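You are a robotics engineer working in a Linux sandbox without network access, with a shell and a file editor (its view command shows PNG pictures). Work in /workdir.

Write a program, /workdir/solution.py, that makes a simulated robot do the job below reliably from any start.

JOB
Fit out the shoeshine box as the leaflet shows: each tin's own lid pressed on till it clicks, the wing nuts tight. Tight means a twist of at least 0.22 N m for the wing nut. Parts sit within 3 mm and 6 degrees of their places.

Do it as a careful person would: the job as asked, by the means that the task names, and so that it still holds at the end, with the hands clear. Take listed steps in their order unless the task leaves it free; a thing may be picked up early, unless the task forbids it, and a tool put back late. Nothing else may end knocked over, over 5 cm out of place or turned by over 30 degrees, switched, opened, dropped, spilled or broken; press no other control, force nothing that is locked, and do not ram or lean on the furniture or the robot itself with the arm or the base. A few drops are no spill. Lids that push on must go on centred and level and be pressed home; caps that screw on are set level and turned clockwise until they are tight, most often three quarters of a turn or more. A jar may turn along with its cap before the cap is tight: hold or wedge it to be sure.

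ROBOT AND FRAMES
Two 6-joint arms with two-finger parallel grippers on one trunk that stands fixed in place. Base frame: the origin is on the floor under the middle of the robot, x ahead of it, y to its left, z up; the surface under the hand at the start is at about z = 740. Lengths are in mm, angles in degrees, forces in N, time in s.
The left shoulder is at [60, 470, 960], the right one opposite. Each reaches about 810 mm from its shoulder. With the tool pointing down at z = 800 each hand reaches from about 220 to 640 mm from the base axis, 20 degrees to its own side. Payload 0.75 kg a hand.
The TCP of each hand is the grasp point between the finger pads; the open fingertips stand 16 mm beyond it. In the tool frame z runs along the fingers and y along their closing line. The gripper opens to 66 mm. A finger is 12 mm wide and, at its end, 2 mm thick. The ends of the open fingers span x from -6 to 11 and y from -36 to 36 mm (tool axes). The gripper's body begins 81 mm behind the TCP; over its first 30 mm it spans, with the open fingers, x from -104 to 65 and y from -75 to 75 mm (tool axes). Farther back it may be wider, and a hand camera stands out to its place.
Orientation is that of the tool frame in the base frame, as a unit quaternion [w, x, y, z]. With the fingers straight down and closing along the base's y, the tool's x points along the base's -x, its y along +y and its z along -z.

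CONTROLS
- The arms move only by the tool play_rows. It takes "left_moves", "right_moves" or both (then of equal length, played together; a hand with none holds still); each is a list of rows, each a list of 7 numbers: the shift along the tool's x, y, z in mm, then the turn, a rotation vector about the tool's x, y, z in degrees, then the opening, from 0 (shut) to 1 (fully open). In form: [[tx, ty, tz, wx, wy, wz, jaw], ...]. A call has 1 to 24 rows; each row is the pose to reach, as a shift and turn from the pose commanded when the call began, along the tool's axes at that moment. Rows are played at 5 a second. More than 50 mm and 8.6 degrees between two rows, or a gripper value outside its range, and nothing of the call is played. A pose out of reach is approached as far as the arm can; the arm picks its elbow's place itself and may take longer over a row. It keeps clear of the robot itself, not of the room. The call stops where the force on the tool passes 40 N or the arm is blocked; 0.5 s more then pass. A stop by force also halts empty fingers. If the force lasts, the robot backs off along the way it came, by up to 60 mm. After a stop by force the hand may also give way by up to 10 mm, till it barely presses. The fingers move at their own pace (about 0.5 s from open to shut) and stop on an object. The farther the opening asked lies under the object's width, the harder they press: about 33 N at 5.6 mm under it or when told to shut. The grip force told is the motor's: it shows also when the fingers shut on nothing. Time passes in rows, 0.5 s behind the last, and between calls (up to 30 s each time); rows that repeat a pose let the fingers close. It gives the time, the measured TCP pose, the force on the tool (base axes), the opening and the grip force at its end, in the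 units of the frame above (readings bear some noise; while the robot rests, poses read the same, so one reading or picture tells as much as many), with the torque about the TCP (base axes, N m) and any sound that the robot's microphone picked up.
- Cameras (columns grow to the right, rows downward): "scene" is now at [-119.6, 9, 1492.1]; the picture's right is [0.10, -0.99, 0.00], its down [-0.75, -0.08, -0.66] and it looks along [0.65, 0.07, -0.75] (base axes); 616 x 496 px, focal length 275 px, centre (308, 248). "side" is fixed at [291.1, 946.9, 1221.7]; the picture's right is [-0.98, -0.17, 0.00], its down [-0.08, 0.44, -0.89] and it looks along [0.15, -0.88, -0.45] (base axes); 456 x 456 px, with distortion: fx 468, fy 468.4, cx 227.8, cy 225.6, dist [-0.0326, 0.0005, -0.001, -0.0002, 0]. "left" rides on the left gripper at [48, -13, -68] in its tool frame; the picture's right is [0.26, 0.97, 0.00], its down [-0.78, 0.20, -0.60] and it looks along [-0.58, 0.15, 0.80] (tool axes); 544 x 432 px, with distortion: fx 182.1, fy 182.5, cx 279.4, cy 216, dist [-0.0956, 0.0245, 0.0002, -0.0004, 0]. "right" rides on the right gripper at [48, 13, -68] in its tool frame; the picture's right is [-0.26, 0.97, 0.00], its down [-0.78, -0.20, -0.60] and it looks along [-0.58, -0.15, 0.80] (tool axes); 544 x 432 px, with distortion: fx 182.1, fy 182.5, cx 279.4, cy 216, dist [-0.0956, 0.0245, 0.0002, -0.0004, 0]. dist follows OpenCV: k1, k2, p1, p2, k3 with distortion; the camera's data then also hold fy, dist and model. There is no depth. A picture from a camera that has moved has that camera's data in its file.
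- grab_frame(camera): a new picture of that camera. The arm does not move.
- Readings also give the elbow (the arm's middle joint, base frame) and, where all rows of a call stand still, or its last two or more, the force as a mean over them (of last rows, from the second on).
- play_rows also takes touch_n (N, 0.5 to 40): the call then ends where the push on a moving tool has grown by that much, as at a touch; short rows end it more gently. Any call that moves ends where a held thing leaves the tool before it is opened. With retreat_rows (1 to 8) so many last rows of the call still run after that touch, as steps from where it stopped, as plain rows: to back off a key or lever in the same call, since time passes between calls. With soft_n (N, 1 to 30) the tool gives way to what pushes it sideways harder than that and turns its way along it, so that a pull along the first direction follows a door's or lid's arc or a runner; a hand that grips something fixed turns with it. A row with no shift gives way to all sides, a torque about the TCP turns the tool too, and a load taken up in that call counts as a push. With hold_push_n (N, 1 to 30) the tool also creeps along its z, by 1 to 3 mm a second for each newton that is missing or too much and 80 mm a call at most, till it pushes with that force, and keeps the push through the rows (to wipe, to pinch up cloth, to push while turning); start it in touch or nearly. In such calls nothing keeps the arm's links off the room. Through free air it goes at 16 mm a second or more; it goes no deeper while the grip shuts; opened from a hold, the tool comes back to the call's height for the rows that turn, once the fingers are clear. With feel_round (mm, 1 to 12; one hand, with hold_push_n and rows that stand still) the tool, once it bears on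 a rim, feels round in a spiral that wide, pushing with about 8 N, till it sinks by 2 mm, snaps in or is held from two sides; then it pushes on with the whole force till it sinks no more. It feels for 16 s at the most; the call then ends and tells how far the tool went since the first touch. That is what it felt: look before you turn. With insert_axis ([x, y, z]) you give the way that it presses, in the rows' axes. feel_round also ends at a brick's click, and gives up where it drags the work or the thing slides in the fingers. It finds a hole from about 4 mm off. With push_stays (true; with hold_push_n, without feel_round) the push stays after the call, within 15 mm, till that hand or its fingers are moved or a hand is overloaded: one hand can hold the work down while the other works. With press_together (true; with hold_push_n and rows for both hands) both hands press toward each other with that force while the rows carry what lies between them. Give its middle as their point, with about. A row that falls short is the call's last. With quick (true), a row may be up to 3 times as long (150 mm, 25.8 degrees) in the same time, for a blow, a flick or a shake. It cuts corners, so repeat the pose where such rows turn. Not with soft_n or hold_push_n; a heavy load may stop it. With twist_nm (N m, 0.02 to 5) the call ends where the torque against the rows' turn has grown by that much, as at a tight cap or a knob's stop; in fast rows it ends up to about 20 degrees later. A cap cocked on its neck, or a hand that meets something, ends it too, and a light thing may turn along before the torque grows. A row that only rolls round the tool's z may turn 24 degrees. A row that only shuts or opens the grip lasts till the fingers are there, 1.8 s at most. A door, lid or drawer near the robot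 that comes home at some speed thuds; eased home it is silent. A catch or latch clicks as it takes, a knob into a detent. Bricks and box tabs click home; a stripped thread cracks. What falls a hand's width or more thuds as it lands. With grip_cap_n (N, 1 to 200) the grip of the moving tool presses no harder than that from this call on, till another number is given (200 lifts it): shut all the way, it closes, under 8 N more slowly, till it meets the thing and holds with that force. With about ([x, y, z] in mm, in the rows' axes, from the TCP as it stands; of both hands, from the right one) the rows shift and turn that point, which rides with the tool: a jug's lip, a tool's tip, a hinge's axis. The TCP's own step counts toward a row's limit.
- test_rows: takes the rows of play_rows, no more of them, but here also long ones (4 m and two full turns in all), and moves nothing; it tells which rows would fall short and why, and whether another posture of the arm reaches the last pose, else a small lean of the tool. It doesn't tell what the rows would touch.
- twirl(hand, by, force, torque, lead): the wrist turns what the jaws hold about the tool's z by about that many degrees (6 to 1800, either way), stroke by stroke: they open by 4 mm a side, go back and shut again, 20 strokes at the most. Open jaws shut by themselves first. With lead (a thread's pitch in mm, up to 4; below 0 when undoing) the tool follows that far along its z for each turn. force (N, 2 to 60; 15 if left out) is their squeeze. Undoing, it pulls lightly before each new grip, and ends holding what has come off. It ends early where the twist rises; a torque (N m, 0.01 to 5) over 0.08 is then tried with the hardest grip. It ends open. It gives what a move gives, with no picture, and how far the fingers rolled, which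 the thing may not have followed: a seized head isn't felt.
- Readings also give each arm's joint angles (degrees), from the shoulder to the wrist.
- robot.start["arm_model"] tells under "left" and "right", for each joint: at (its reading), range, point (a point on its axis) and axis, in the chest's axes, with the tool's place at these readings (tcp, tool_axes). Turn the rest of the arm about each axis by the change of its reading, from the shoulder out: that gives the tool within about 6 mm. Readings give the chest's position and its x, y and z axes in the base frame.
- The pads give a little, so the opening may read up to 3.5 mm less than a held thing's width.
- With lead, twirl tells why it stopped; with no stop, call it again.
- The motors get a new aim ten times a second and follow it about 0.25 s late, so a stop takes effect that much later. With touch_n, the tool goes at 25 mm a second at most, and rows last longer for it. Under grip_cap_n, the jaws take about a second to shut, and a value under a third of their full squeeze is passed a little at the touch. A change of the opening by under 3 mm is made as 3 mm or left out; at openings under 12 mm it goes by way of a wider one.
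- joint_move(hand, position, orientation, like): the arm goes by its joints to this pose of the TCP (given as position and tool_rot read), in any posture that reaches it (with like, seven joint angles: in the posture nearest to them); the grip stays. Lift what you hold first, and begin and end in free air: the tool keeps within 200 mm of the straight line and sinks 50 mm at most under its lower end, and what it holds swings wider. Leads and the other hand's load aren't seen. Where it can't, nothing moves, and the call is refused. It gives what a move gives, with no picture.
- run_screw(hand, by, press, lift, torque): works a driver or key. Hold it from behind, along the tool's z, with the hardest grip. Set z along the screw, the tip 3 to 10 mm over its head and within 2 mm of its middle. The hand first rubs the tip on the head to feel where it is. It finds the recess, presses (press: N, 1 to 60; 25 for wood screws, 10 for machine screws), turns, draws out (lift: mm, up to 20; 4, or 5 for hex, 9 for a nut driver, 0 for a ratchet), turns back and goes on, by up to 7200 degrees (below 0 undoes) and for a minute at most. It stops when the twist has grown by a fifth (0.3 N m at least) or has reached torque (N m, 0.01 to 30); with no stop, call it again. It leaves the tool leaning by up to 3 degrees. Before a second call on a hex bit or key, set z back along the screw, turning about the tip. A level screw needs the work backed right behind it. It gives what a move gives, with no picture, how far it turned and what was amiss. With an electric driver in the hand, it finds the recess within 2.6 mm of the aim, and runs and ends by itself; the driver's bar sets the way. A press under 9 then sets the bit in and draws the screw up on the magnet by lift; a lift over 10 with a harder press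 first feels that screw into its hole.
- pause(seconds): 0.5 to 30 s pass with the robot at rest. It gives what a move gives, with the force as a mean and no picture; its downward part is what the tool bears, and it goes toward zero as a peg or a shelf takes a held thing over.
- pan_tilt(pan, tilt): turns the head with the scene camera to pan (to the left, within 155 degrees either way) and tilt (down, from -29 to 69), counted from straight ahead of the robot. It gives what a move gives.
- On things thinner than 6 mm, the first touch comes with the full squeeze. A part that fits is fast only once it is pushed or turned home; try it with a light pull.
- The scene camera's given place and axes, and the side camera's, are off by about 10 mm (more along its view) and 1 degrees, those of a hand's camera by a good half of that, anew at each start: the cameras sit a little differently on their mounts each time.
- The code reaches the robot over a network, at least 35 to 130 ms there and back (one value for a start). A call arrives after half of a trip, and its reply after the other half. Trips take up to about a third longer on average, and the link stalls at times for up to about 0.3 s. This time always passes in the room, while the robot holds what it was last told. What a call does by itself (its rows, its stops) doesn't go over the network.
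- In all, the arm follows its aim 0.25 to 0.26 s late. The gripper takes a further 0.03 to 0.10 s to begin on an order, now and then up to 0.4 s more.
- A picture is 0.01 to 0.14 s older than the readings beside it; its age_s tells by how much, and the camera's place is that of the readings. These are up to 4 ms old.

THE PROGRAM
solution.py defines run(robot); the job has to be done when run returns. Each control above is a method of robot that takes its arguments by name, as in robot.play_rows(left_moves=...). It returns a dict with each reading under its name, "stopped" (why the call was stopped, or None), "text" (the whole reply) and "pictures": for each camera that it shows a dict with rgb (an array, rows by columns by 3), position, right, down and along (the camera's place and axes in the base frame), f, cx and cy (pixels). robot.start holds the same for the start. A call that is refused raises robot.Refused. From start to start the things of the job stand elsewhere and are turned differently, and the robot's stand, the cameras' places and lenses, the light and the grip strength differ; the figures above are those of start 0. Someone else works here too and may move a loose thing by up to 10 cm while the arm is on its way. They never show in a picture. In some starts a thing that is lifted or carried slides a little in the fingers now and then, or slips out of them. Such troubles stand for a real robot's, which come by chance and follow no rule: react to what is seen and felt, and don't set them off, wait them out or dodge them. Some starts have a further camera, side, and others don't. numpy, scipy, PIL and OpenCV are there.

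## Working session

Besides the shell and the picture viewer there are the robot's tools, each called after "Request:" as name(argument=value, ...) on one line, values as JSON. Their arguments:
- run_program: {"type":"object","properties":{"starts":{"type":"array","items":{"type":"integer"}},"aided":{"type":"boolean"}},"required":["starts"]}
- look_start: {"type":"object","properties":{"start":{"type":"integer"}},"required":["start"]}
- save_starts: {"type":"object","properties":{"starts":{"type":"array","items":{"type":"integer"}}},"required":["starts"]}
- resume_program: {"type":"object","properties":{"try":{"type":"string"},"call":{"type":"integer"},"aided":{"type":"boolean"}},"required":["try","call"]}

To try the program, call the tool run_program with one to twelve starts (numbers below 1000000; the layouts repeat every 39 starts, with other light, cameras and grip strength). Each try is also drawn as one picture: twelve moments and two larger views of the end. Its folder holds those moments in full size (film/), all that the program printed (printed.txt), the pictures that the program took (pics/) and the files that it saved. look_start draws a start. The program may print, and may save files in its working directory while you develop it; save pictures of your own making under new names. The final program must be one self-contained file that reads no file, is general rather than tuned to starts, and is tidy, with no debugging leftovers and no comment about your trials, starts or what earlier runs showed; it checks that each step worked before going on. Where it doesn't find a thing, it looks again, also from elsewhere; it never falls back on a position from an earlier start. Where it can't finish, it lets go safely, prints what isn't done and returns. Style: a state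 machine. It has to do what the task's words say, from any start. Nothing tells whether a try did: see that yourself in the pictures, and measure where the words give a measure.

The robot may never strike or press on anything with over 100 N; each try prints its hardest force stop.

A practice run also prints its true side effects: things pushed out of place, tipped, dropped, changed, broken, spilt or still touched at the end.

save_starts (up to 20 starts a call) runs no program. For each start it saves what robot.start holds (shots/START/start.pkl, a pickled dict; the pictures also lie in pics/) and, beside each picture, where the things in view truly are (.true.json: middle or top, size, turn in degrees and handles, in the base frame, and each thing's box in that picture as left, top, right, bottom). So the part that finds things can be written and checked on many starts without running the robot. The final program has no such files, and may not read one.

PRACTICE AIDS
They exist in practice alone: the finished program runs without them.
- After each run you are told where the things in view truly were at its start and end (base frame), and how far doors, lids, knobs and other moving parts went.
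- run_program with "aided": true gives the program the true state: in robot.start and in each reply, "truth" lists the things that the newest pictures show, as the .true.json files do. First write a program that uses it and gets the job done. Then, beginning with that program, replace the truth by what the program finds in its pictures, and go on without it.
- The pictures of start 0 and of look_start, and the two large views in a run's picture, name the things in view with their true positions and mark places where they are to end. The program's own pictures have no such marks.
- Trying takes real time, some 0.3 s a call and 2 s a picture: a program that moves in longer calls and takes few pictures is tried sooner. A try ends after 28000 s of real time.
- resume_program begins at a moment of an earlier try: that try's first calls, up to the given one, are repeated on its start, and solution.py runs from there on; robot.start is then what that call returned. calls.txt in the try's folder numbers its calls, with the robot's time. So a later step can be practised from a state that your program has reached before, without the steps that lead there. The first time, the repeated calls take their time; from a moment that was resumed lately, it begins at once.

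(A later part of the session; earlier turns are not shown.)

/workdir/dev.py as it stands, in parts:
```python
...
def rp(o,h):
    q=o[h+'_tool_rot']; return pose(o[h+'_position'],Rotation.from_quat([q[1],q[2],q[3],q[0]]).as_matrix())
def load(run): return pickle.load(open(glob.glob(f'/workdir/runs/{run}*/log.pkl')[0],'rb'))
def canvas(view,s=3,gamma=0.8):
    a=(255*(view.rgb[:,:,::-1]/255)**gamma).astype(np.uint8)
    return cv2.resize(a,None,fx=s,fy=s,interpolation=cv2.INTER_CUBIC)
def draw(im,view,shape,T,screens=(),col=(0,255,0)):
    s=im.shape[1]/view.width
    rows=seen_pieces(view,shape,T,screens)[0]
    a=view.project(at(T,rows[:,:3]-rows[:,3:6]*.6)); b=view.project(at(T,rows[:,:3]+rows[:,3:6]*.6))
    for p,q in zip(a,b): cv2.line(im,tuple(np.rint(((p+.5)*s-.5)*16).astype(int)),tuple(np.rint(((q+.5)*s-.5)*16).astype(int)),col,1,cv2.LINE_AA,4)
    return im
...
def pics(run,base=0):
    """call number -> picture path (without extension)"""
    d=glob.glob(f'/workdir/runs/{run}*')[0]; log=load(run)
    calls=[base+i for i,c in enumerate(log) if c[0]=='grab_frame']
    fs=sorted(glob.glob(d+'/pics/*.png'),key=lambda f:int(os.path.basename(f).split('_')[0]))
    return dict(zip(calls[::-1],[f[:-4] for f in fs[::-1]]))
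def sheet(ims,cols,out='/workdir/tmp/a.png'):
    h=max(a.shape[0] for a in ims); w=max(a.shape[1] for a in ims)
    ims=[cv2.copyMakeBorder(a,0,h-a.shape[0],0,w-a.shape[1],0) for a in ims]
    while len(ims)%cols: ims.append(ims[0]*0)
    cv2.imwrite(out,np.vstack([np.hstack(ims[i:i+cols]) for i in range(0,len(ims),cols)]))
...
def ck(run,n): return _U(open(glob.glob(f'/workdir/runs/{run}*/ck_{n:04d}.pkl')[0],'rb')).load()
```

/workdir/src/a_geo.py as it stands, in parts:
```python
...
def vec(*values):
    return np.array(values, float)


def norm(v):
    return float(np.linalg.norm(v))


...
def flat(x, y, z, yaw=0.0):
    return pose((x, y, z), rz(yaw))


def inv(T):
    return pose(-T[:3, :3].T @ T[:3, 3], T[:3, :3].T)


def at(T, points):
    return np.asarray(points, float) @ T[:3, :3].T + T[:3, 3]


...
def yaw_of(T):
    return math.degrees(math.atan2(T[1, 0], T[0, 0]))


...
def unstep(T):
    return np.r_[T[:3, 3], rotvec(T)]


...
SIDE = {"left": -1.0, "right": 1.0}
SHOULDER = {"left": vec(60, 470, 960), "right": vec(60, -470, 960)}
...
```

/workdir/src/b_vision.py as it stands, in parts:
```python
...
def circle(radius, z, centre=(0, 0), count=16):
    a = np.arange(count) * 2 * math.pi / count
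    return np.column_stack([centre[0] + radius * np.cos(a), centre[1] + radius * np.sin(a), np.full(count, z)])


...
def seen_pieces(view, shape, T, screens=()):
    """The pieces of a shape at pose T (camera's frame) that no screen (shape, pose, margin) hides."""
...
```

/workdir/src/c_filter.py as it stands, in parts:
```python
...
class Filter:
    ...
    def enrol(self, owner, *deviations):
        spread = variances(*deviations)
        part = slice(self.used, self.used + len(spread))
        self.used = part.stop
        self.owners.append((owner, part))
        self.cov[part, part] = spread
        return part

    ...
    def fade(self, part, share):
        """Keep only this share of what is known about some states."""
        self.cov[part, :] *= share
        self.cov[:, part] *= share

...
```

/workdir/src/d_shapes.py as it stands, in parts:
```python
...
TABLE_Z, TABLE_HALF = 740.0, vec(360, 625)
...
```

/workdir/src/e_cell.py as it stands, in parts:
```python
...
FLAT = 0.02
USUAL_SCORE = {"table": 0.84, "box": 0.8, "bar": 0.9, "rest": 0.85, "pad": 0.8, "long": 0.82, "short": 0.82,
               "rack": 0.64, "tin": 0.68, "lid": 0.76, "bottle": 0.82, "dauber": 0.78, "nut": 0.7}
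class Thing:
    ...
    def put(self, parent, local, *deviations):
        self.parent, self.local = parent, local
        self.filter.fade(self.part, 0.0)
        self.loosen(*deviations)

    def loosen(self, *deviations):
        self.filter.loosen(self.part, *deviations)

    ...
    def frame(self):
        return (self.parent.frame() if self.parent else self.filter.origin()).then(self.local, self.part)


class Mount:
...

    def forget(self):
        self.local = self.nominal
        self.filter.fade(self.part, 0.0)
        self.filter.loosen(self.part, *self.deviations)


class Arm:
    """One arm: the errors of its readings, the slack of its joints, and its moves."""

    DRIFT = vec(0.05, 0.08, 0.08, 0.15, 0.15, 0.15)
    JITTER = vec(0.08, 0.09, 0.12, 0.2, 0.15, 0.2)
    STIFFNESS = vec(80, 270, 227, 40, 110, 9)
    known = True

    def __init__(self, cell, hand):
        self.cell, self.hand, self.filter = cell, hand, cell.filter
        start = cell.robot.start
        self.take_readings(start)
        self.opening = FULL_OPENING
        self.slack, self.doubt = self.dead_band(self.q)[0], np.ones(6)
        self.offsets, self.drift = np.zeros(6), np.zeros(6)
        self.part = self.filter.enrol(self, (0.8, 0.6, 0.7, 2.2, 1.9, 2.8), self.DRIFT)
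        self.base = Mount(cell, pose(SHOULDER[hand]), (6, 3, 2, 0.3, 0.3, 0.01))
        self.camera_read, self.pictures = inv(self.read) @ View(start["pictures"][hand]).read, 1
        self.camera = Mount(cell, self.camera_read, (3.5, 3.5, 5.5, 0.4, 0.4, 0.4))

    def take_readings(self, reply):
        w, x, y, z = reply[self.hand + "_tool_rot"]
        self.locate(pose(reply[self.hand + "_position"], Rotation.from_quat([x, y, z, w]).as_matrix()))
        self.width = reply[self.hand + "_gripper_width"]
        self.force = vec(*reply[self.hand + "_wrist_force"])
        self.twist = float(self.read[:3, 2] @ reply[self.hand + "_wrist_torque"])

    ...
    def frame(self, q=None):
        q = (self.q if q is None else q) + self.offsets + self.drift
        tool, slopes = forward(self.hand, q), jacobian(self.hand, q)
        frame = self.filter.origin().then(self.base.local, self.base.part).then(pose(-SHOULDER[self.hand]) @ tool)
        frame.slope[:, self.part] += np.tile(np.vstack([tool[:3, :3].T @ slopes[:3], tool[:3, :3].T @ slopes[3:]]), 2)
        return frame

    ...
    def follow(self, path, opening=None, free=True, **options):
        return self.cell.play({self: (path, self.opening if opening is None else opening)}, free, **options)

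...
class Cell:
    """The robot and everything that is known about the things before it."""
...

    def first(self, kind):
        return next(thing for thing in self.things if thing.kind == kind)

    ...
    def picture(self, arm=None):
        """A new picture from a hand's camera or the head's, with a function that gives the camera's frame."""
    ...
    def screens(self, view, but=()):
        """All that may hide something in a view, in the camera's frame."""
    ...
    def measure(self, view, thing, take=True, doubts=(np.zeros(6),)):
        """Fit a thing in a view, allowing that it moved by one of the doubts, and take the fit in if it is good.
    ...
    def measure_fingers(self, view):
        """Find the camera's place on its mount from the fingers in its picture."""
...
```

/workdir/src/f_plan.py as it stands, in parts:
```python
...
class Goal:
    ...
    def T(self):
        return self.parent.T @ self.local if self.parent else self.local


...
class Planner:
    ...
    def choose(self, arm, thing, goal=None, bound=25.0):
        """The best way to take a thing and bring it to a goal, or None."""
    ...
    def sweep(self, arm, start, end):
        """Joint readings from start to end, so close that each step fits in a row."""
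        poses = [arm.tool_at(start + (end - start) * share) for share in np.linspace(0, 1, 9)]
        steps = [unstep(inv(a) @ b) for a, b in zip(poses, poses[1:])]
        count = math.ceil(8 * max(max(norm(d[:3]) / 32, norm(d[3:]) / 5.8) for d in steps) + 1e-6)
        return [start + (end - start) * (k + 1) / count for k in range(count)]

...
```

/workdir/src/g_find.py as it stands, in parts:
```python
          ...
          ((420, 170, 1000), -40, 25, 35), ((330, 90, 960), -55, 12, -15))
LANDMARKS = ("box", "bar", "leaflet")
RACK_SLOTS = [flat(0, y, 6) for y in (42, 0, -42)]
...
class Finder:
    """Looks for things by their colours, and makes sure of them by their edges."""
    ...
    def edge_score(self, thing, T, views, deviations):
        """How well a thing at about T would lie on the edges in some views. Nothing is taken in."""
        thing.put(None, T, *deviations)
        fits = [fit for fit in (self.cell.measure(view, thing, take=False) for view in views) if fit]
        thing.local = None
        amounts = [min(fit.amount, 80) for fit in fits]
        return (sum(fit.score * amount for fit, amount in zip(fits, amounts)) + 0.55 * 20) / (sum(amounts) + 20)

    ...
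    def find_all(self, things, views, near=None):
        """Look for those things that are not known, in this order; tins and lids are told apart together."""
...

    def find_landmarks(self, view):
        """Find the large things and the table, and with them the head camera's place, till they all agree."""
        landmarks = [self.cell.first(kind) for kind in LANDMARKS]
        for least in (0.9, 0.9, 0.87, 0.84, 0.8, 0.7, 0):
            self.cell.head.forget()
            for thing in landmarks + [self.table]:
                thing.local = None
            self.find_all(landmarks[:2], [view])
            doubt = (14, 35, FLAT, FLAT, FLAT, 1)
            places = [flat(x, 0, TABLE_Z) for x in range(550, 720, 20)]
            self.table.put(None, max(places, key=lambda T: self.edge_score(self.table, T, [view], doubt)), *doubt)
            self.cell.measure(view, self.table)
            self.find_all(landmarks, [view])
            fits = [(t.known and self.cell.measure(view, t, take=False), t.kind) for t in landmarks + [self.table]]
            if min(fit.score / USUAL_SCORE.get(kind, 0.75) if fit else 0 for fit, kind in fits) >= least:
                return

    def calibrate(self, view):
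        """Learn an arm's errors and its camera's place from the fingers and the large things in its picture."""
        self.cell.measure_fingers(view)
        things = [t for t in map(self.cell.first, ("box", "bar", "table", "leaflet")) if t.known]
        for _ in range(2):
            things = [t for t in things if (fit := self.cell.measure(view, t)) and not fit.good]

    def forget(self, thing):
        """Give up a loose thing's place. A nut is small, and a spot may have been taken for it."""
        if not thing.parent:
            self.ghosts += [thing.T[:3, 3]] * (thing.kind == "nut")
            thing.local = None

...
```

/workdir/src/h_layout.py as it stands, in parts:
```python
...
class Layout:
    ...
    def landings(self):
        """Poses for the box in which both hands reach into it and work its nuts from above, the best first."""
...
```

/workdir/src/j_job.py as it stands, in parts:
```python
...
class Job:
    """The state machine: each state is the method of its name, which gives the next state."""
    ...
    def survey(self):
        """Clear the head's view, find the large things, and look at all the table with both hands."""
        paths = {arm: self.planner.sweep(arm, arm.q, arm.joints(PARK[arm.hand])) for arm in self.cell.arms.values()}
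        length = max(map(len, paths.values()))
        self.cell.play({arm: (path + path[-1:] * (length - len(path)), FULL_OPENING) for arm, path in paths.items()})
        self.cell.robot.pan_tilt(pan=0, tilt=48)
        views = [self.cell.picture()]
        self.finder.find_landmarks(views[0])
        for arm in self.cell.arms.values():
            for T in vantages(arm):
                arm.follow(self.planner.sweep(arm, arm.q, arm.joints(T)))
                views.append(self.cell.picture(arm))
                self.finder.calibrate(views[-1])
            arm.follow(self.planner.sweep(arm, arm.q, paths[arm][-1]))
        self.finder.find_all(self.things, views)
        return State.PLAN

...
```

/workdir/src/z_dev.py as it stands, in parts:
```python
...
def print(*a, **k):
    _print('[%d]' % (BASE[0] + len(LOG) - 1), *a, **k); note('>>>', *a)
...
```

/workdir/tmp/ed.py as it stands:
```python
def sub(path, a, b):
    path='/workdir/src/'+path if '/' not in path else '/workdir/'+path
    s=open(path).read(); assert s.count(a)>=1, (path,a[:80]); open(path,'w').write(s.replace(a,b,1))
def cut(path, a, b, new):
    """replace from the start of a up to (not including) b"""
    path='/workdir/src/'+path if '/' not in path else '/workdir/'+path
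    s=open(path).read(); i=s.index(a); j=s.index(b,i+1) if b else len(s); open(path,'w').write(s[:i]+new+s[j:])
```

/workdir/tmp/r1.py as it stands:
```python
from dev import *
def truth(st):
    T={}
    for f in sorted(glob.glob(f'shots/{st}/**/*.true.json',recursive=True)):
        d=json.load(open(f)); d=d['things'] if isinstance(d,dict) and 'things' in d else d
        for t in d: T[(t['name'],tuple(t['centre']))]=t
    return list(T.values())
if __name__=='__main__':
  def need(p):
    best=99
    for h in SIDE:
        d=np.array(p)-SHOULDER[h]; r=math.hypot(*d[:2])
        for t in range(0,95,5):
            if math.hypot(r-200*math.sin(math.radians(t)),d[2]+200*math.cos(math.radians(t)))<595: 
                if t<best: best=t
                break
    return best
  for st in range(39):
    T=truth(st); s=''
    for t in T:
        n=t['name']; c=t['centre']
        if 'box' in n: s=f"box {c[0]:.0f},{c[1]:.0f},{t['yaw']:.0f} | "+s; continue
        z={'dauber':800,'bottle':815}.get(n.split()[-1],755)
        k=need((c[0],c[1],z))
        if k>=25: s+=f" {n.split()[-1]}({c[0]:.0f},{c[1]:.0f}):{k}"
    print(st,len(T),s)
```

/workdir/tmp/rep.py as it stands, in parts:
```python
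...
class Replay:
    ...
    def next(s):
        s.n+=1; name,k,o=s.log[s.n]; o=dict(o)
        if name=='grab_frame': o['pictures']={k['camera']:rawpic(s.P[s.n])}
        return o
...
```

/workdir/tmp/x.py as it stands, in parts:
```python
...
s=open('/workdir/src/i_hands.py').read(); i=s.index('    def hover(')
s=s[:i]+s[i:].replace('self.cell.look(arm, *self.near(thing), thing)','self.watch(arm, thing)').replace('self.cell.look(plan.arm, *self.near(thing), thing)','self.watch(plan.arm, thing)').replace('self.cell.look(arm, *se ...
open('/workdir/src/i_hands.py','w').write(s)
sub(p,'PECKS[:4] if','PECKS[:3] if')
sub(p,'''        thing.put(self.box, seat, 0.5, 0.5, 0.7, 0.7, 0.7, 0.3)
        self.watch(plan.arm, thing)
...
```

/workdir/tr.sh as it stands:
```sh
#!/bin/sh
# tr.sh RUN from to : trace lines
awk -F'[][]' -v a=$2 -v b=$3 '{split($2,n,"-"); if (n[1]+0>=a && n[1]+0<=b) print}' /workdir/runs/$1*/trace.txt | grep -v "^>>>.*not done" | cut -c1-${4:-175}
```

```bash
cd /workdir && cat > tmp/rp.py <<'E'
# replay of a recorded survey through the real Job; usage: rp.py PATTERN [v]
from dev import *
from r1 import truth
def kind_of(n):
    for w in ('box','long','short','lid','tin','bottle','dauber','bar','pad','nut'):
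        if w in n: return w
class Replay:
    class Refused(Exception): pass
    def __init__(s,run):
        s.log=load(run); s.P=pics(run); s.i=0; s.start=s.log[0][2]
        for h in('left','right'): s.start['pictures'][h]['rgb']=np.zeros((432,544,3),np.uint8)
    def nxt(s): return next(i for i in range(s.i+1,len(s.log)) if s.log[i][0]=='grab_frame')
    def play_rows(s,**k):
        h=list(k)[0]; c=[i for i in range(s.i+1,s.nxt()) if s.log[i][0]=='play_rows' and h in s.log[i][1]]
        return s.log[c[-1]][2]
    def pan_tilt(s,**k): return {}
    def grab_frame(s,camera):
        s.i=s.nxt(); o=s.log[s.i][2]; d=dict(o['pictures'][camera]); d['rgb']=cv2.imread(s.P[s.i]+'.png')[:,:,::-1]; return dict(pictures={camera:d})
def start_of(run): return int(run.split('start')[1])
def errors(run,job):
    out={}
    for t in job.things:
        ts=[u for u in truth(start_of(run)%39) if kind_of(u['name'])==t.kind and (t.colour is None or t.colour in u['name'])]
        out[t.name]=max(out.get(t.name,0),999 if not t.known else min(norm(at(t.T,t.shape.middle)[:2]-u['centre'][:2]) for u in ts) if ts else 0)
    return out
def surveys(pat):
    rs=[os.path.basename(d) for d in sorted(glob.glob('/workdir/runs/'+pat))]
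    return [r for r in rs if os.path.exists(f'/workdir/runs/{r}/log.pkl') and [c[0] for c in load(r)[1:4]]==['play_rows','pan_tilt','grab_frame'] and sum(c[0]=='grab_frame' for c in load(r))>8]
if __name__=='__main__':
    if len(sys.argv)>2:
        _m=Cell.measure
        def m(self,view,t,take=True,**k):
            f=_m(self,view,t,take,**k)
            if t.kind in('box','bar','table','leaflet') and (take or sys._getframe(1).f_code.co_name!='<genexpr>'): print(' ',view.arm.hand[0] if view.arm else 'h',t.kind,f and '%.2f/%.0f'%(f.score,f.amount),t.T[:2,3].round(),'*'*take,end=';')
            return f
        Cell.measure=m
    for run in surveys(sys.argv[1]):
        t0=time.time(); job=Job(Replay(run)); job.survey(); e=errors(run,job)
        print(run,'%.0fs box %.0f worst'%(time.time()-t0,e['box']),{k:round(v) for k,v in e.items() if v>16},'table',job.finder.table.T[:2,3].round(),'%.1f'%yaw_of(job.finder.table.T),flush=True)
E
./py tmp/rp.py 035_start125 v
```

```text
  h box 0.83/213 [541.  50.] *;  h bar 0.95/81 [302.  27.] *;  h table 0.75/88 [546.  58.] *;  h leaflet 0.75/65 [736.  49.] *;  h box 0.84/213 [542.  55.] ;  h bar 0.95/81 [301.  32.] ;  h leaflet 0.78/65 [736.  49.] ;  h table 0.77/71 [544.  70.] ;  l box 0.55/99 [542.  55.] *;  l bar 0.41/112 [301.  32.] *;  l table 0.87/46 [554.  64.] *;  l leaflet 0.37/23 [746.  40.] *;  l box 0.24/78 [551.  48.] *;  l bar 0.28/92 [310.  28.] *;  l leaflet 0.83/22 [745.  31.] *;  l box 0.34/326 [551.  42.] *;  l bar None [310.  22.] *;  l table 0.61/38 [556.  59.] *;  l leaflet 0.68/38 [747.  32.] *;  l box 0.25/389 [553.  42.] *;  l table 0.63/34 [557.  60.] *;  l box 0.23/392 [558.  36.] *;  l bar None [317.  17.] *;  l table 0.77/15 [562.  54.] *;  l leaflet 0.64/44 [750.  26.] *;  l box 0.25/410 [557.  37.]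 *;  l box 0.25/325 [557.  37.] *;  l bar 0.56/110 [315.  18.] *;  l table 0.75/37 [562.  53.] *;  l leaflet 0.26/21 [751.  25.] *;  l box 0.21/336 [557.  36.] *;  l bar 0.55/107 [315.  17.] *;  l leaflet 0.26/21 [751.  25.] *;  r box 0.65/154 [553.  35.] *;  r bar 0.86/72 [309.  17.] *;  r table 0.45/38 [556.  52.] *;  r leaflet None [744.  22.] *;  r table 0.50/38 [556.  52.] *;  r box 0.73/282 [549.  34.] *;  r bar None [307.  16.] *;  r table 0.40/31 [554.  51.] *;  r leaflet 0.81/31 [742.  23.] *;  r table 0.39/32 [555.  52.] *;  r box 0.76/477 [548.  33.] *;  r bar None [307.  15.] *;  r table 0.49/32 [554.  52.] *;  r leaflet 0.68/39 [741.  23.] *;  r table 0.46/32 [554.  52.] *;  r box 0.74/348 [548.  33.] *;  r bar 0.89/86 [307.  16.] *;  r table 0.41/40 [554.  52.] *;  r leaflet 0.93/31 [741.  23.] *;  r table 0.39/40 [554.  52.] *;035_start125 42s box 24 worst {'box': 24, 'footrest bar': 24, 'foot pad': 186, 'long divider': 22, 'short divider': 22, 'blue-capped bottle': 999, 'red-capped bottle': 999, 'black tin': 21, 'black lid': 999, 'brown tin': 23, 'brown lid': 22, 'neutral tin': 999, 'neutral lid': 999, 'dauber': 22, 'wing nut': 999} table [557.  51.] -0.1
```

```bash
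cd /workdir && cat src/c_filter.py | sed -n '30,82p'; cat tmp/ed.py; cat > tmp/e1.py <<'E'
from tmp.ed import *
cut('src/g_find.py','    def find_landmarks(self, view):','    def calibrate(self, view):','''    def take_bearings(self, views):
        """Find the large things, and by them the errors of cameras and arms, anew till all the views agree."""
        head, large = views[0], [self.cell.first(kind) for kind in ("box", "bar", "table", "leaflet")]
        for least in (0.93, 0.92, 0.9, 0.88, 0.85, 0.8, 0):
            self.cell.forget()
            self.find_all(large[:2], [head])
            if not large[0].known:
                continue
            for view in views[1:]:
                self.cell.measure_fingers(view)
            for view in sorted(views[1:], key=lambda view: -len(seen_pieces(view, large[0].shape, inv(view.frame().T) @ large[0].T)[0])):
                self.follow_up(view, large[:2])
            doubt = (14, 35, FLAT, FLAT, FLAT, 1)
            places = [flat(x, 0, TABLE_Z) for x in range(550, 720, 20)]
            self.table.put(None, max(places, key=lambda T: self.edge_score(self.table, T, views, doubt)), *doubt)
            self.cell.measure(head, self.table)
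            self.find_all(large, [head])
            for view in views[1:]:
                self.follow_up(view, large[2:])
            if min(self.agreement([view for view in views if view.arm is arm], things)
                   for arm in (None, *self.cell.arms.values()) for things in (large[:2], large[2:])) >= least:
                return

    def agreement(self, views, things):
        """How well some things lie on the edges in some views, as a share of what is usual."""
        fits = [(fit, USUAL_SCORE.get(t.kind, 0.75)) for view in views for t in things
                if t.known and (fit := self.cell.measure(view, t, take=False))]
        return (sum(fit.amount * fit.score / usual for fit, usual in fits) + 9) / (sum(fit.amount for fit, _ in fits) + 10)

    def follow_up(self, view, things):
        """Take in how some things lie in a view; what does not fit at first may fit after the others."""
        for _ in range(2):
            things = [t for t in things if t.known and (fit := self.cell.measure(view, t)) and not fit.good]

''')
cut('src/g_find.py','    def calibrate(self, view):','    def forget(self, thing):','')
sub('src/j_job.py','''        self.finder.find_landmarks(views[0])
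''','')
sub('src/j_job.py','''                views.append(self.cell.picture(arm))
                self.finder.calibrate(views[-1])
            arm.follow(self.planner.sweep(arm, arm.q, paths[arm][-1]))
''','''                views.append(self.cell.picture(arm))
            arm.follow(self.planner.sweep(arm, arm.q, paths[arm][-1]))
        self.finder.take_bearings(views)
''')
sub('src/j_job.py','''                    self.finder.calibrate(views[-1])
''','''                    self.finder.follow_up(views[-1], [self.box, self.finder.table])
''')
sub('src/e_cell.py','''    def first(self, kind):''','''    def forget(self):
        """Give up all that was learnt about the cameras, the arms and the things."""
        self.head.forget()
        for arm in self.arms.values():
            arm.forget()
        for thing in self.things:
            thing.local = None

    def first(self, kind):''')
sub('src/e_cell.py','''        self.offsets, self.drift = np.zeros(6), np.zeros(6)
        self.part = self.filter.enrol(self, (0.8, 0.6, 0.7, 2.2, 1.9, 2.8), self.DRIFT)
''','''        self.offsets, self.drift = np.zeros(6), np.zeros(6)
        self.part = self.filter.enrol(self, self.OFFSETS, self.DRIFT)
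''')
sub('src/e_cell.py','''    DRIFT = vec(0.05''','''    OFFSETS = vec(0.8, 0.6, 0.7, 2.2, 1.9, 2.8)
    DRIFT = vec(0.05''')
sub('src/e_cell.py','''    def take_readings(self, reply):''','''    def forget(self):
        self.offsets, self.drift = np.zeros(6), np.zeros(6)
        self.filter.fade(self.part, 0.0)
        self.filter.loosen(self.part, self.OFFSETS, self.DRIFT)
        self.base.forget()
        self.camera.forget()

    def take_readings(self, reply):''')
E
./py tmp/e1.py; grep -n "^def seen_pieces" -A16 src/b_vision.py
```

```text
    def seen_from(self, other):
        T = inv(other.T) @ self.T
        return Frame(T, self.slope - adjoint(inv(T)) @ other.slope)


class Filter:
    """One Kalman filter for the errors of the arms and cameras and for the poses of all things."""

    SIZE = 210

    def __init__(self):
        self.cov = np.zeros((self.SIZE, self.SIZE))
        self.owners, self.used = [], 0

    def enrol(self, owner, *deviations):
        spread = variances(*deviations)
        part = slice(self.used, self.used + len(spread))
        self.used = part.stop
        self.owners.append((owner, part))
        self.cov[part, part] = spread
        return part

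    def origin(self):
        return Frame(np.eye(4), np.zeros((6, self.SIZE)))

    def spread(self, frame):
        return frame.slope @ self.cov @ frame.slope.T + 1e-6 * np.eye(6)

    def loosen(self, part, *deviations):
        self.cov[part, part] += variances(*deviations)

    def fade(self, part, share):
        """Keep only this share of what is known about some states."""
        self.cov[part, :] *= share
        self.cov[:, part] *= share

    def observe(self, predict, fit, floor):
        """Take in a fit of the pose that predict() gives; floor is the least uncertainty of any fit."""
        soften = np.linalg.inv(np.eye(6) + fit.information @ floor)
        information, moved = soften @ fit.information, np.zeros(self.SIZE)
        for _ in range(3):
            frame = predict()
            pull = soften @ fit.gradient + information @ (unstep(inv(frame.T) @ fit.T) + frame.slope @ moved)
            cross = self.cov @ frame.slope.T
            gain = cross @ np.linalg.inv(np.eye(6) + information @ frame.slope @ cross)
            change = gain @ pull - moved
            for owner, part in self.owners:
                owner.correct(change[part])
            moved += change
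            if np.abs(change).max() < 0.3:
                break
        self.cov -= gain @ information @ cross.T
        self.cov = (self.cov + self.cov.T) / 2
def sub(path, a, b):
    path='/workdir/src/'+path if '/' not in path else '/workdir/'+path
    s=open(path).read(); assert s.count(a)>=1, (path,a[:80]); open(path,'w').write(s.replace(a,b,1))
def cut(path, a, b, new):
    """replace from the start of a up to (not including) b"""
    path='/workdir/src/'+path if '/' not in path else '/workdir/'+path
    s=open(path).read(); i=s.index(a); j=s.index(b,i+1) if b else len(s); open(path,'w').write(s[:i]+new+s[j:])
191:def seen_pieces(view, shape, T, screens=()):
192-    """The pieces of a shape at pose T (camera's frame) that no screen (shape, pose, margin) hides."""
193-    rows, shown = shape.pieces(inv(T)[:3, 3])
194-    points = at(T, rows[:, :3])
195-    shown &= (points[:, 2] > 12) & view.inside(view.project(points), 3)
196-    for screen, place, margin in screens:
197-        index = np.flatnonzero(shown)
198-        if len(index):
199-            back = inv(place)
200-            shown[index] = ~screen.hides(back[:3, 3], at(back, points[index]), margin)
201-    return rows[shown], np.flatnonzero(shown)
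202-
203-
204-class Edges:
205-    """The picture's edges found across the pieces of a shape, and how the pieces move with its pose."""
206-
207-    def __init__(self, view, rows, T, reach):
```

```bash
cd /workdir && cat >> tmp/rp.py <<'E'
E
sed -i "s|^    for run in surveys(sys.argv\[1\]):|    _ag=Finder.agreement; AG=[]\n    def ag(s,v,t): AG.append(_ag(s,v,t)); return AG[-1]\n    Finder.agreement=ag\n    for run in surveys(sys.argv[1]):\n        del AG[:]|; s|'%.1f'%yaw_of(job.finder.table.T),flush|len(AG)//6,np.round(AG[-6:],2),flush|" tmp/rp.py
(timeout 560 ./py tmp/rp.py '035*' > tmp/o1.txt 2>&1 &  timeout 560 ./py tmp/rp.py '026*' > tmp/o2.txt 2>&1; wait); cat tmp/o1.txt tmp/o2.txt | cut -c1-220
```

```text
035_start117 21s box 6 worst {} table [577. -54.] 1 [1.06 1.05 1.07 1.11 1.   0.97]
035_start118 22s box 5 worst {} table [633.   4.] 1 [1.02 1.05 1.02 1.05 1.01 1.03]
035_start119 22s box 4 worst {} table [633.   3.] 1 [1.05 1.08 1.1  1.09 1.04 1.  ]
035_start120 20s box 4 worst {} table [577.  52.] 1 [1.04 1.02 1.08 1.06 1.07 1.02]
035_start121 21s box 4 worst {} table [684.  -2.] 1 [0.99 1.06 0.99 1.06 1.07 1.04]
035_start122 76s box 5 worst {} table [585.  53.] 7 [1.02 1.07 1.1  1.   0.98 0.73]
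035_start123 21s box 6 worst {} table [576. -45.] 1 [1.06 1.04 1.   1.03 1.02 0.97]
035_start124 22s box 7 worst {} table [576.  45.] 1 [1.03 1.01 0.99 1.04 1.06 1.05]
035_start125 30s box 9 worst {} table [588.  56.] 2 [1.04 1.06 1.04 1.08 0.93 0.96]
035_start126 22s box 3 worst {} table [583.  50.] 1 [1.02 1.07 0.93 1.03 1.06 1.08]
035_start127 40s box 14 worst {'blue-capped bottle': 17, 'black tin': 17, 'black lid': 16} table [687.  37.] 3 [1.05 1.05 1.04 0.94 1.07 0.9 ]
035_start128 20s box 9 worst {} table [589.  51.] 1 [1.06 1.06 1.03 1.04 1.08 1.04]
Traceback (most recent call last):
  File "/workdir/tmp/rp.py", line 42, in <module>
    t0=time.time(); job=Job(Replay(run)); job.survey(); e=errors(run,job)
                                          ~~~~~~~~~~^^
  File "/workdir/src/j_job.py", line 100, in survey
    arm.follow(self.planner.sweep(arm, arm.q, paths[arm][-1]))
    ~~~~~~~~~~^^^^^^^^^^^^^^^^^^^^^^^^^^^^^^^^^^^^^^^^^^^^^^^^
  File "/workdir/src/e_cell.py", line 215, in follow
    return self.cell.play({self: (path, self.opening if opening is None else opening)}, free, **options)
           ~~~~~~~~~~~~~~^^^^^^^^^^^^^^^^^^^^^^^^^^^^^^^^^^^^^^^^^^^^^^^^^^^^^^^^^^^^^^^^^^^^^^^^^^^^^^^
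  File "/workdir/src/e_cell.py", line 297, in play
    reply = self.robot.play_rows(**{arm.hand + "_moves": plan[0] for arm, plan in plans.items()}, **options)
  File "/workdir/tmp/rp.py", line 14, in play_rows
    h=list(k)[0]; c=[i for i in range(s.i+1,s.nxt()) if s.log[i][0]=='play_rows' and h in s.log[i][1]]
                                            ~~~~~^^
  File "/workdir/tmp/rp.py", line 12, in nxt
    def nxt(s): return next(i for i in range(s.i+1,len(s.log)) if s.log[i][0]=='grab_frame')
                       ~~~~^^^^^^^^^^^^^^^^^^^^^^^^^^^^^^^^^^^^^^^^^^^^^^^^^^^^^^^^^^^^^^^^^
StopIteration
```

```bash
cd /workdir && sed -i "s|def nxt(s): return next(i for i in range(s.i+1,len(s.log)) if s.log\[i\]\[0\]=='grab_frame')|def nxt(s): return next((i for i in range(s.i+1,len(s.log)) if s.log[i][0]=='grab_frame'),len(s.log))|; s|return s.log\[c\[-1\]\]\[2\]|return s.log[c[-1] if c else s.i-1][2]|" tmp/rp.py && cat > tmp/v2.py <<'E'
from rp import *
run=sys.argv[1]; V=[]
_tb=Finder.take_bearings
def tb(s,views):
    V.extend(views); s.agreement=lambda *a:1; _tb(s,views); raise StopIteration
Finder.take_bearings=tb
job=Job(Replay(run))
try: job.survey()
except StopIteration: pass
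ims=[]
for v in V:
    im=canvas(v,1); out=[]
    for t in job.cell.things:
        if t.known:
            f=job.cell.measure(v,t,take=False); out.append('%s %s'%(t.kind,f and '%.2f/%.0f'%(f.score,f.amount)))
            draw(im,v,t.shape,inv(v.frame().T)@t.T,job.cell.screens(v,[t]))
    print(v.arm and v.arm.hand,out); ims.append(im[:432,:544])
print(unstep(job.cell.head.local),[a.offsets for a in job.cell.arms.values()])
sheet([ims[int(k)] for k in sys.argv[2]],3)
E
./py tmp/v2.py 035_start122 056781; timeout 500 ./py tmp/rp.py '026*' | cut -c1-200
```

```text
None ['table 0.90/99', 'leaflet 0.81/58', 'box 0.82/215', 'bar 0.94/77']
left ['table 0.88/53', 'leaflet 0.87/19', 'box 0.87/9', 'bar 0.88/112']
left ['table 0.89/32', 'leaflet 0.79/17', 'box 0.89/464', 'bar None']
left ['table 0.89/23', 'leaflet 0.64/29', 'box 0.90/401', 'bar None']
left ['table 0.77/36', 'leaflet 0.70/19', 'box 0.90/385', 'bar 0.96/80']
right ['table 0.75/46', 'leaflet 0.01/12', 'box 0.83/115', 'bar 0.82/49']
right ['table 0.82/35', 'leaflet 0.18/33', 'box 0.81/248', 'bar None']
right ['table 0.91/31', 'leaflet 0.31/40', 'box 0.78/358', 'bar None']
right ['table 0.93/41', 'leaflet 0.10/17', 'box 0.76/243', 'bar 0.88/83']
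[ 0.56  1.31 11.07 -0.   -0.1  -0.19] [array([-0.15, -0.23, -0.16, -0.1 ,  1.42, -2.13]), array([ 0.04, -0.11, -0.26,  0.68, -2.15,  1.99])]
026_start100 21s box 5 worst {} table [580.  45.] 1 [1.02 1.05 1.05 1.11 1.06 0.98]
026_start101 21s box 5 worst {} table [578.  47.] 1 [1.   1.02 1.07 1.03 1.08 1.04]
026_start103 22s box 2 worst {} table [631.   1.] 1 [1.02 1.06 1.   1.07 1.1  1.04]
026_start81 21s box 4 worst {} table [576.  50.] 1 [1.08 1.01 1.04 1.01 1.08 1.01]
026_start84 21s box 2 worst {} table [579. -48.] 1 [1.06 1.03 1.02 1.06 1.03 0.98]
026_start89 21s box 4 worst {} table [584.  51.] 1 [1.03 1.05 1.07 1.12 1.03 1.02]
026_start90 68s box 1 worst {} table [630.   3.] 6 [0.96 1.03 0.98 0.94 1.01 0.83]
026_start91 22s box 7 worst {} table [637.  -3.] 1 [1.02 1.05 1.01 1.03 1.09 1.01]
026_start93 20s box 8 worst {} table [575.  56.] 1 [1.02 1.02 1.07 1.06 1.08 0.99]
026_start96 34s box 7 worst {} table [636.  -4.] 2 [1.   1.03 0.94 1.01 1.02 1.03]
026_start98 22s box 2 worst {} table [628.  49.] 1 [1.03 1.07 0.94 1.02 1.03 1.05]
026_start99 22s box 6 worst {} table [636.  52.] 1 [0.99 1.06 1.06 1.07 0.97 1.  ]
```

View /workdir/tmp/a.png

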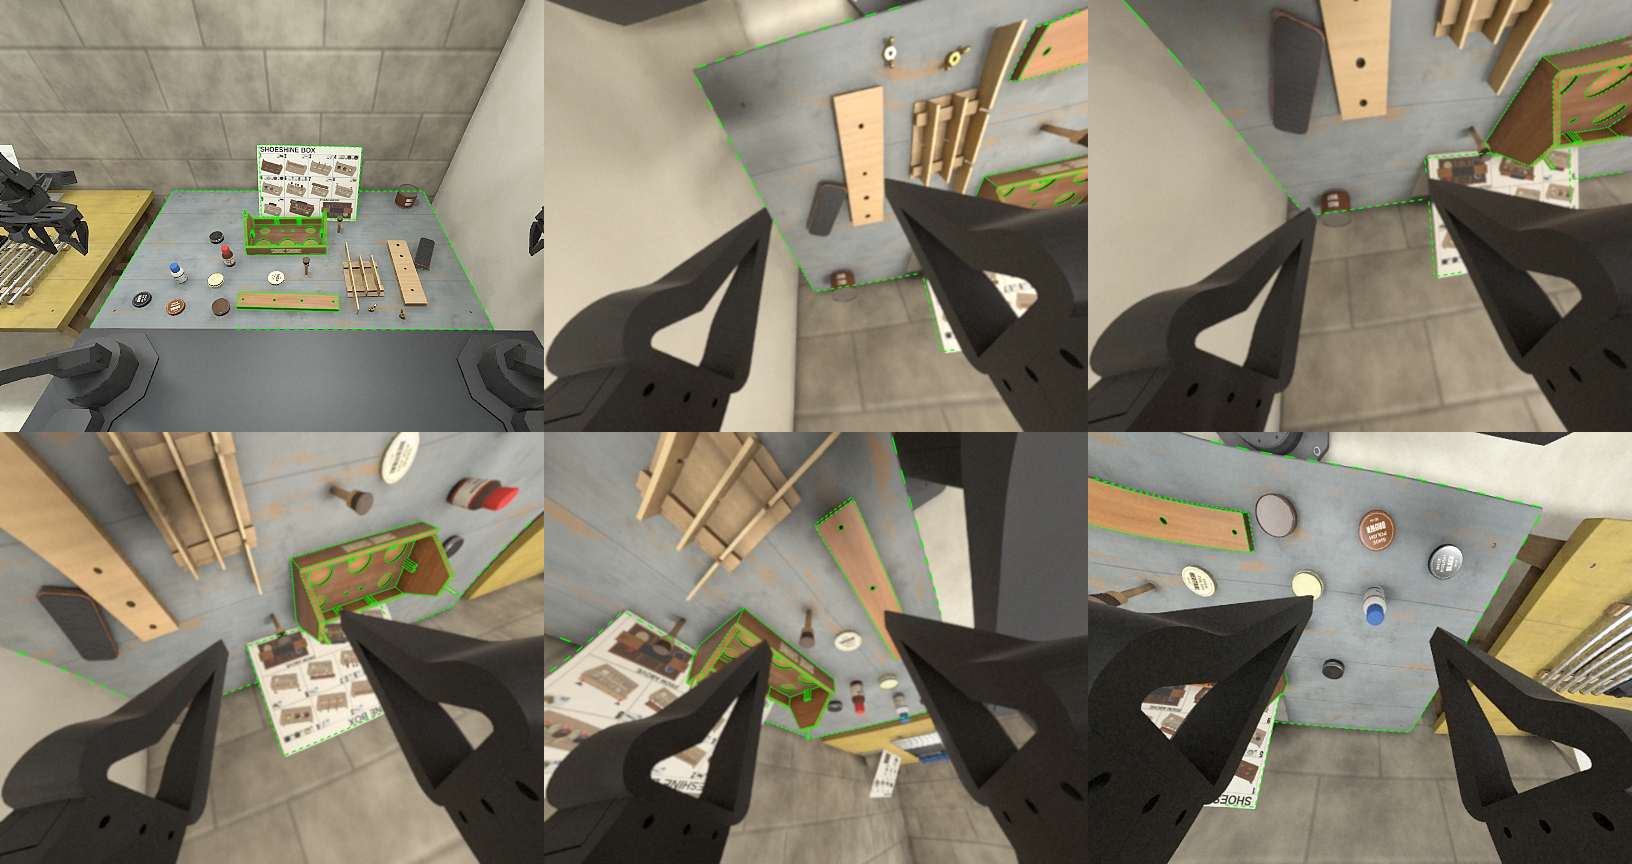

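```bash
cd /workdir && cat > tmp/e1.py <<'E'
from tmp.ed import *
cut('src/g_find.py','    def take_bearings(self, views):','    def agreement(self, views, things):','''    def take_bearings(self, views):
        """Find the large things, and by them the errors of cameras and arms, anew till all the views agree."""
        head, box, bar = views[0], self.cell.first("box"), self.cell.first("bar")
        for least in (0.93, 0.92, 0.9, 0.88, 0.85, 0.8, 0):
            self.cell.forget()
            self.find_all([box, bar], [head])
            if not box.known:
                continue
            for view in views[1:]:
                self.cell.measure_fingers(view)
            for view in sorted(views[1:], key=lambda view: -len(seen_pieces(view, box.shape, inv(view.frame().T) @ box.T)[0])):
                self.follow_up(view, [box, bar])
            doubt = (14, 35, FLAT, FLAT, FLAT, 1)
            places = [flat(x, 0, TABLE_Z) for x in range(550, 720, 20)]
            self.table.put(None, max(places, key=lambda T: self.edge_score(self.table, T, views, doubt)), *doubt)
            for view in views:
                self.follow_up(view, [self.table])
            if min(self.agreement([view for view in views if view.arm is arm], things)
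                   for arm in (None, *self.cell.arms.values()) for things in ([box, bar], [self.table])) >= least:
                return

''')
sub('src/g_find.py','LANDMARKS = ("box", "bar", "leaflet")','LANDMARKS = ("box", "bar")')
E
./py tmp/e1.py; (timeout 560 ./py tmp/rp.py '035*' > tmp/o1.txt 2>&1 &  timeout 560 ./py tmp/rp.py '026*' > tmp/o2.txt 2>&1; wait); cat tmp/o1.txt tmp/o2.txt | cut -c1-160
```

```text
035_start117 66s box 8 worst {} table [574. -54.] 6 [1.05 0.98 1.07 0.95 1.   0.85]
035_start118 28s box 5 worst {} table [632.   4.] 1 [1.02 1.04 1.02 0.93 1.01 0.98]
035_start119 33s box 4 worst {} table [632.   5.] 2 [1.05 1.04 1.1  0.99 1.04 0.93]
035_start120 51s box 4 worst {} table [577.  52.] 4 [1.04 0.96 1.08 0.9  1.07 0.89]
035_start121 34s box 1 worst {} table [679.   1.] 2 [0.98 1.03 0.99 0.93 1.07 0.99]
035_start122 48s box 4 worst {} table [584.  52.] 3 [1.03 1.   1.1  0.94 0.98 0.9 ]
035_start123 63s box 5 worst {} table [576. -47.] 5 [1.06 0.95 1.   0.86 1.03 0.85]
035_start124 65s box 8 worst {} table [574.  45.] 6 [1.03 0.93 0.99 0.84 1.06 0.95]
035_start125 61s box 8 worst {} table [587.  56.] 5 [1.04 1.   1.04 0.9  0.93 0.88]
035_start126 50s box 4 worst {} table [585.  49.] 4 [1.02 1.01 1.08 0.91 1.06 0.94]
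035_start127 28s box 11 worst {} table [685.  40.] 1 [1.05 1.06 1.04 0.95 1.07 0.95]
026_start100 56s box 4 worst {} table [577.  47.] 5 [1.02 0.98 1.05 0.97 1.06 0.87]
026_start101 69s box 5 worst {} table [577.  47.] 6 [1.   0.96 1.07 0.82 1.09 0.93]
026_start103 59s box 6 worst {} table [634.   5.] 5 [1.01 1.01 1.01 0.88 1.1  0.92]
026_start81 60s box 6 worst {} table [574.  52.] 5 [1.08 0.94 1.04 0.87 1.08 0.93]
026_start84 55s box 5 worst {} table [578. -45.] 4 [1.06 0.94 1.03 0.9  1.03 0.9 ]
026_start89 70s box 3 worst {} table [584.  51.] 6 [1.03 0.97 1.07 0.98 1.03 0.85]
026_start90 29s box 4 worst {} table [630.   5.] 1 [0.96 0.99 0.98 0.96 1.01 0.97]
026_start91 60s box 5 worst {} table [635.  -2.] 5 [1.02 1.01 1.01 0.88 1.09 0.93]
026_start93 47s box 10 worst {} table [572.  57.] 3 [1.02 0.95 1.08 0.91 1.08 0.94]
```

```bash
cd /workdir && cat > tmp/e1.py <<'E'
from tmp.ed import *
sub('src/g_find.py','''            doubt = (14, 35, FLAT, FLAT, FLAT, 1)
            places''','''            self.find_all([self.cell.first("leaflet")], [head])
            doubt = (14, 35, FLAT, FLAT, FLAT, 1)
            places''')
sub('src/g_find.py','LANDMARKS = ("box", "bar")','LANDMARKS = ("box", "bar", "leaflet")')
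E
./py tmp/e1.py; (timeout 560 ./py tmp/rp.py '035*' > tmp/o1.txt 2>&1 &  timeout 560 ./py tmp/rp.py '026*' > tmp/o2.txt 2>&1; wait); cat tmp/o1.txt tmp/o2.txt | cut -c1-160
```

```text
035_start117 21s box 5 worst {} table [577. -53.] 1 [1.06 1.05 1.07 1.03 1.   1.  ]
035_start118 22s box 4 worst {} table [629.   4.] 1 [1.02 1.07 1.02 0.97 1.   1.02]
035_start119 22s box 4 worst {} table [632.   5.] 1 [1.05 1.08 1.1  1.03 1.04 0.97]
035_start120 21s box 2 worst {} table [582.  51.] 1 [1.04 1.04 1.08 1.   1.07 1.  ]
035_start121 22s box 2 worst {} table [679.   2.] 1 [0.99 1.07 1.   1.   1.07 1.04]
035_start122 21s box 6 worst {} table [586.  51.] 1 [1.03 1.06 1.1  1.01 0.98 1.  ]
035_start123 21s box 2 worst {} table [579. -48.] 1 [1.06 1.03 1.   0.96 1.02 0.97]
035_start124 21s box 7 worst {} table [574.  45.] 1 [1.03 1.   1.   0.95 1.06 1.04]
035_start125 30s box 10 worst {} table [587.  57.] 2 [1.05 1.08 1.04 1.01 0.93 0.93]
035_start126 65s box 1 worst {} table [582.  49.] 5 [1.02 0.99 0.93 0.88 1.06 0.94]
035_start127 29s box 11 worst {} table [684.  39.] 1 [1.05 1.06 1.04 0.95 1.07 0.95]
035_start128 20s box 6 worst {} table [586.  49.] 1 [1.06 1.06 1.03 1.02 1.09 1.02]
026_start100 20s box 5 worst {} table [579.  45.] 1 [1.02 1.06 1.05 1.07 1.06 0.96]
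026_start101 21s box 4 worst {} table [578.  47.] 1 [1.   1.04 1.07 0.99 1.08 1.01]
026_start103 22s box 4 worst {} table [633.   3.] 1 [1.02 1.06 1.   0.98 1.1  1.02]
026_start81 21s box 2 worst {} table [578.  49.] 1 [1.08 1.   1.04 0.97 1.08 1.01]
026_start84 21s box 4 worst {} table [578. -47.] 1 [1.06 1.   1.03 1.01 1.03 1.03]
026_start89 19s box 5 worst {} table [585.  51.] 1 [1.03 1.03 1.07 1.06 1.03 0.98]
026_start90 21s box 2 worst {} table [630.   3.] 1 [0.97 1.03 0.98 1.02 1.01 1.  ]
026_start91 22s box 4 worst {} table [635.  -1.] 1 [1.03 1.06 1.01 0.95 1.09 1.  ]
026_start93 21s box 7 worst {} table [576.  56.] 1 [1.01 1.03 1.08 1.01 1.08 1.02]
026_start96 23s box 5 worst {} table [633.  -3.] 1 [1.   1.05 0.94 0.95 1.02 1.05]
026_start98 21s box 4 worst {} table [626.  50.] 1 [1.03 1.08 0.94 1.   1.03 1.04]
026_start99 22s box 6 worst {} table [636.  51.] 1 [0.99 1.08 1.06 1.05 0.97 0.98]
```

```bash
cd /workdir && ./tr.sh 035_start119 40 46; cat > tmp/v3.py <<'E'
# top view of a checkpoint
from dev import *
def top(job,extra=()):
    im=np.full((760,1400,3),255,np.uint8)
    def px(p): return np.column_stack([700-p[:,1],950-p[:,0]]).astype(np.int32)
    for t in job.cell.things:
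        if t.known:
            for s in t.shape.solids[:1 if t.kind=='table' else None]: cv2.polylines(im,[cv2.convexHull(px(at(t.T,np.array(s))))],True,(0,0,0))
            cv2.putText(im,t.name,tuple(px(t.T[:3,3][None])[0].tolist()),0,.5,(0,0,255))
    for shape,T in extra: cv2.polylines(im,[cv2.convexHull(px(at(T,shape.points)))],True,(255,0,0))
    for h in SIDE: cv2.circle(im,tuple(px(SHOULDER[h][None])[0].tolist()),560,(0,180,0))
    cv2.imwrite('tmp/a.png',cv2.resize(im,None,fx=.7,fy=.7,interpolation=cv2.INTER_AREA))
if __name__=='__main__':
    job=ck(sys.argv[1],int(sys.argv[2])); L=job.layout.landings()
    for l in L[:4]: print('%.1f'%l.cost,l.T[:2,3],yaw_of(l.T),[t.name for t in l.blockers])
    print(len(L),collections.Counter(tuple(t.name for t in l.blockers) for l in L).most_common(5))
    for a in job.cell.arms.values():
        p=job.planner.choose(a,job.layout.bar); print(a.hand,p and p.cost)
    top(job,[(job.box.shape,L[0].T)])
E
./py tmp/v3.py 035_start119 48
```

```text
== [40-40] t77 cpu1 PLAN -> APPROACH footrest bar at (333.4 41.8 740.0) -> (455.0 570.0 740.0) left cost 0.0 lean 0 drop 0
[43]   look box 0.86/81 bar 0.65/138W d (0.0 0.0 0.0 0.0 0.0 -0.0)  w65.9
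[43]   refind [('footrest bar', '(359.4 -1.4)')]
== [40-44] t88 cpu1 APPROACH -> PLAN 
== [44-44] t88 cpu5 PLAN -> RECOVER 
== [44-46] t95 cpu0 RECOVER -> LOOK_OVER 
== [46-48] t101 cpu0 LOOK_OVER -> PLAN 
14.7 [420.  40.] -80.0 ['footrest bar']
15.0 [420.  50.] -75.0 ['footrest bar']
15.4 [420.  50.] -80.0 ['footrest bar']
15.5 [420.  40.] -75.0 ['footrest bar']
544 [(('footrest bar', 'red-capped bottle'), 203), (('footrest bar',), 153), (('footrest bar', 'red-capped bottle', 'black tin', 'neutral tin'), 64), (('footrest bar', 'red-capped bottle', 'black tin'), 54), (('footrest bar', 'black tin', 'neutral tin'), 21)]
left None
right None
```

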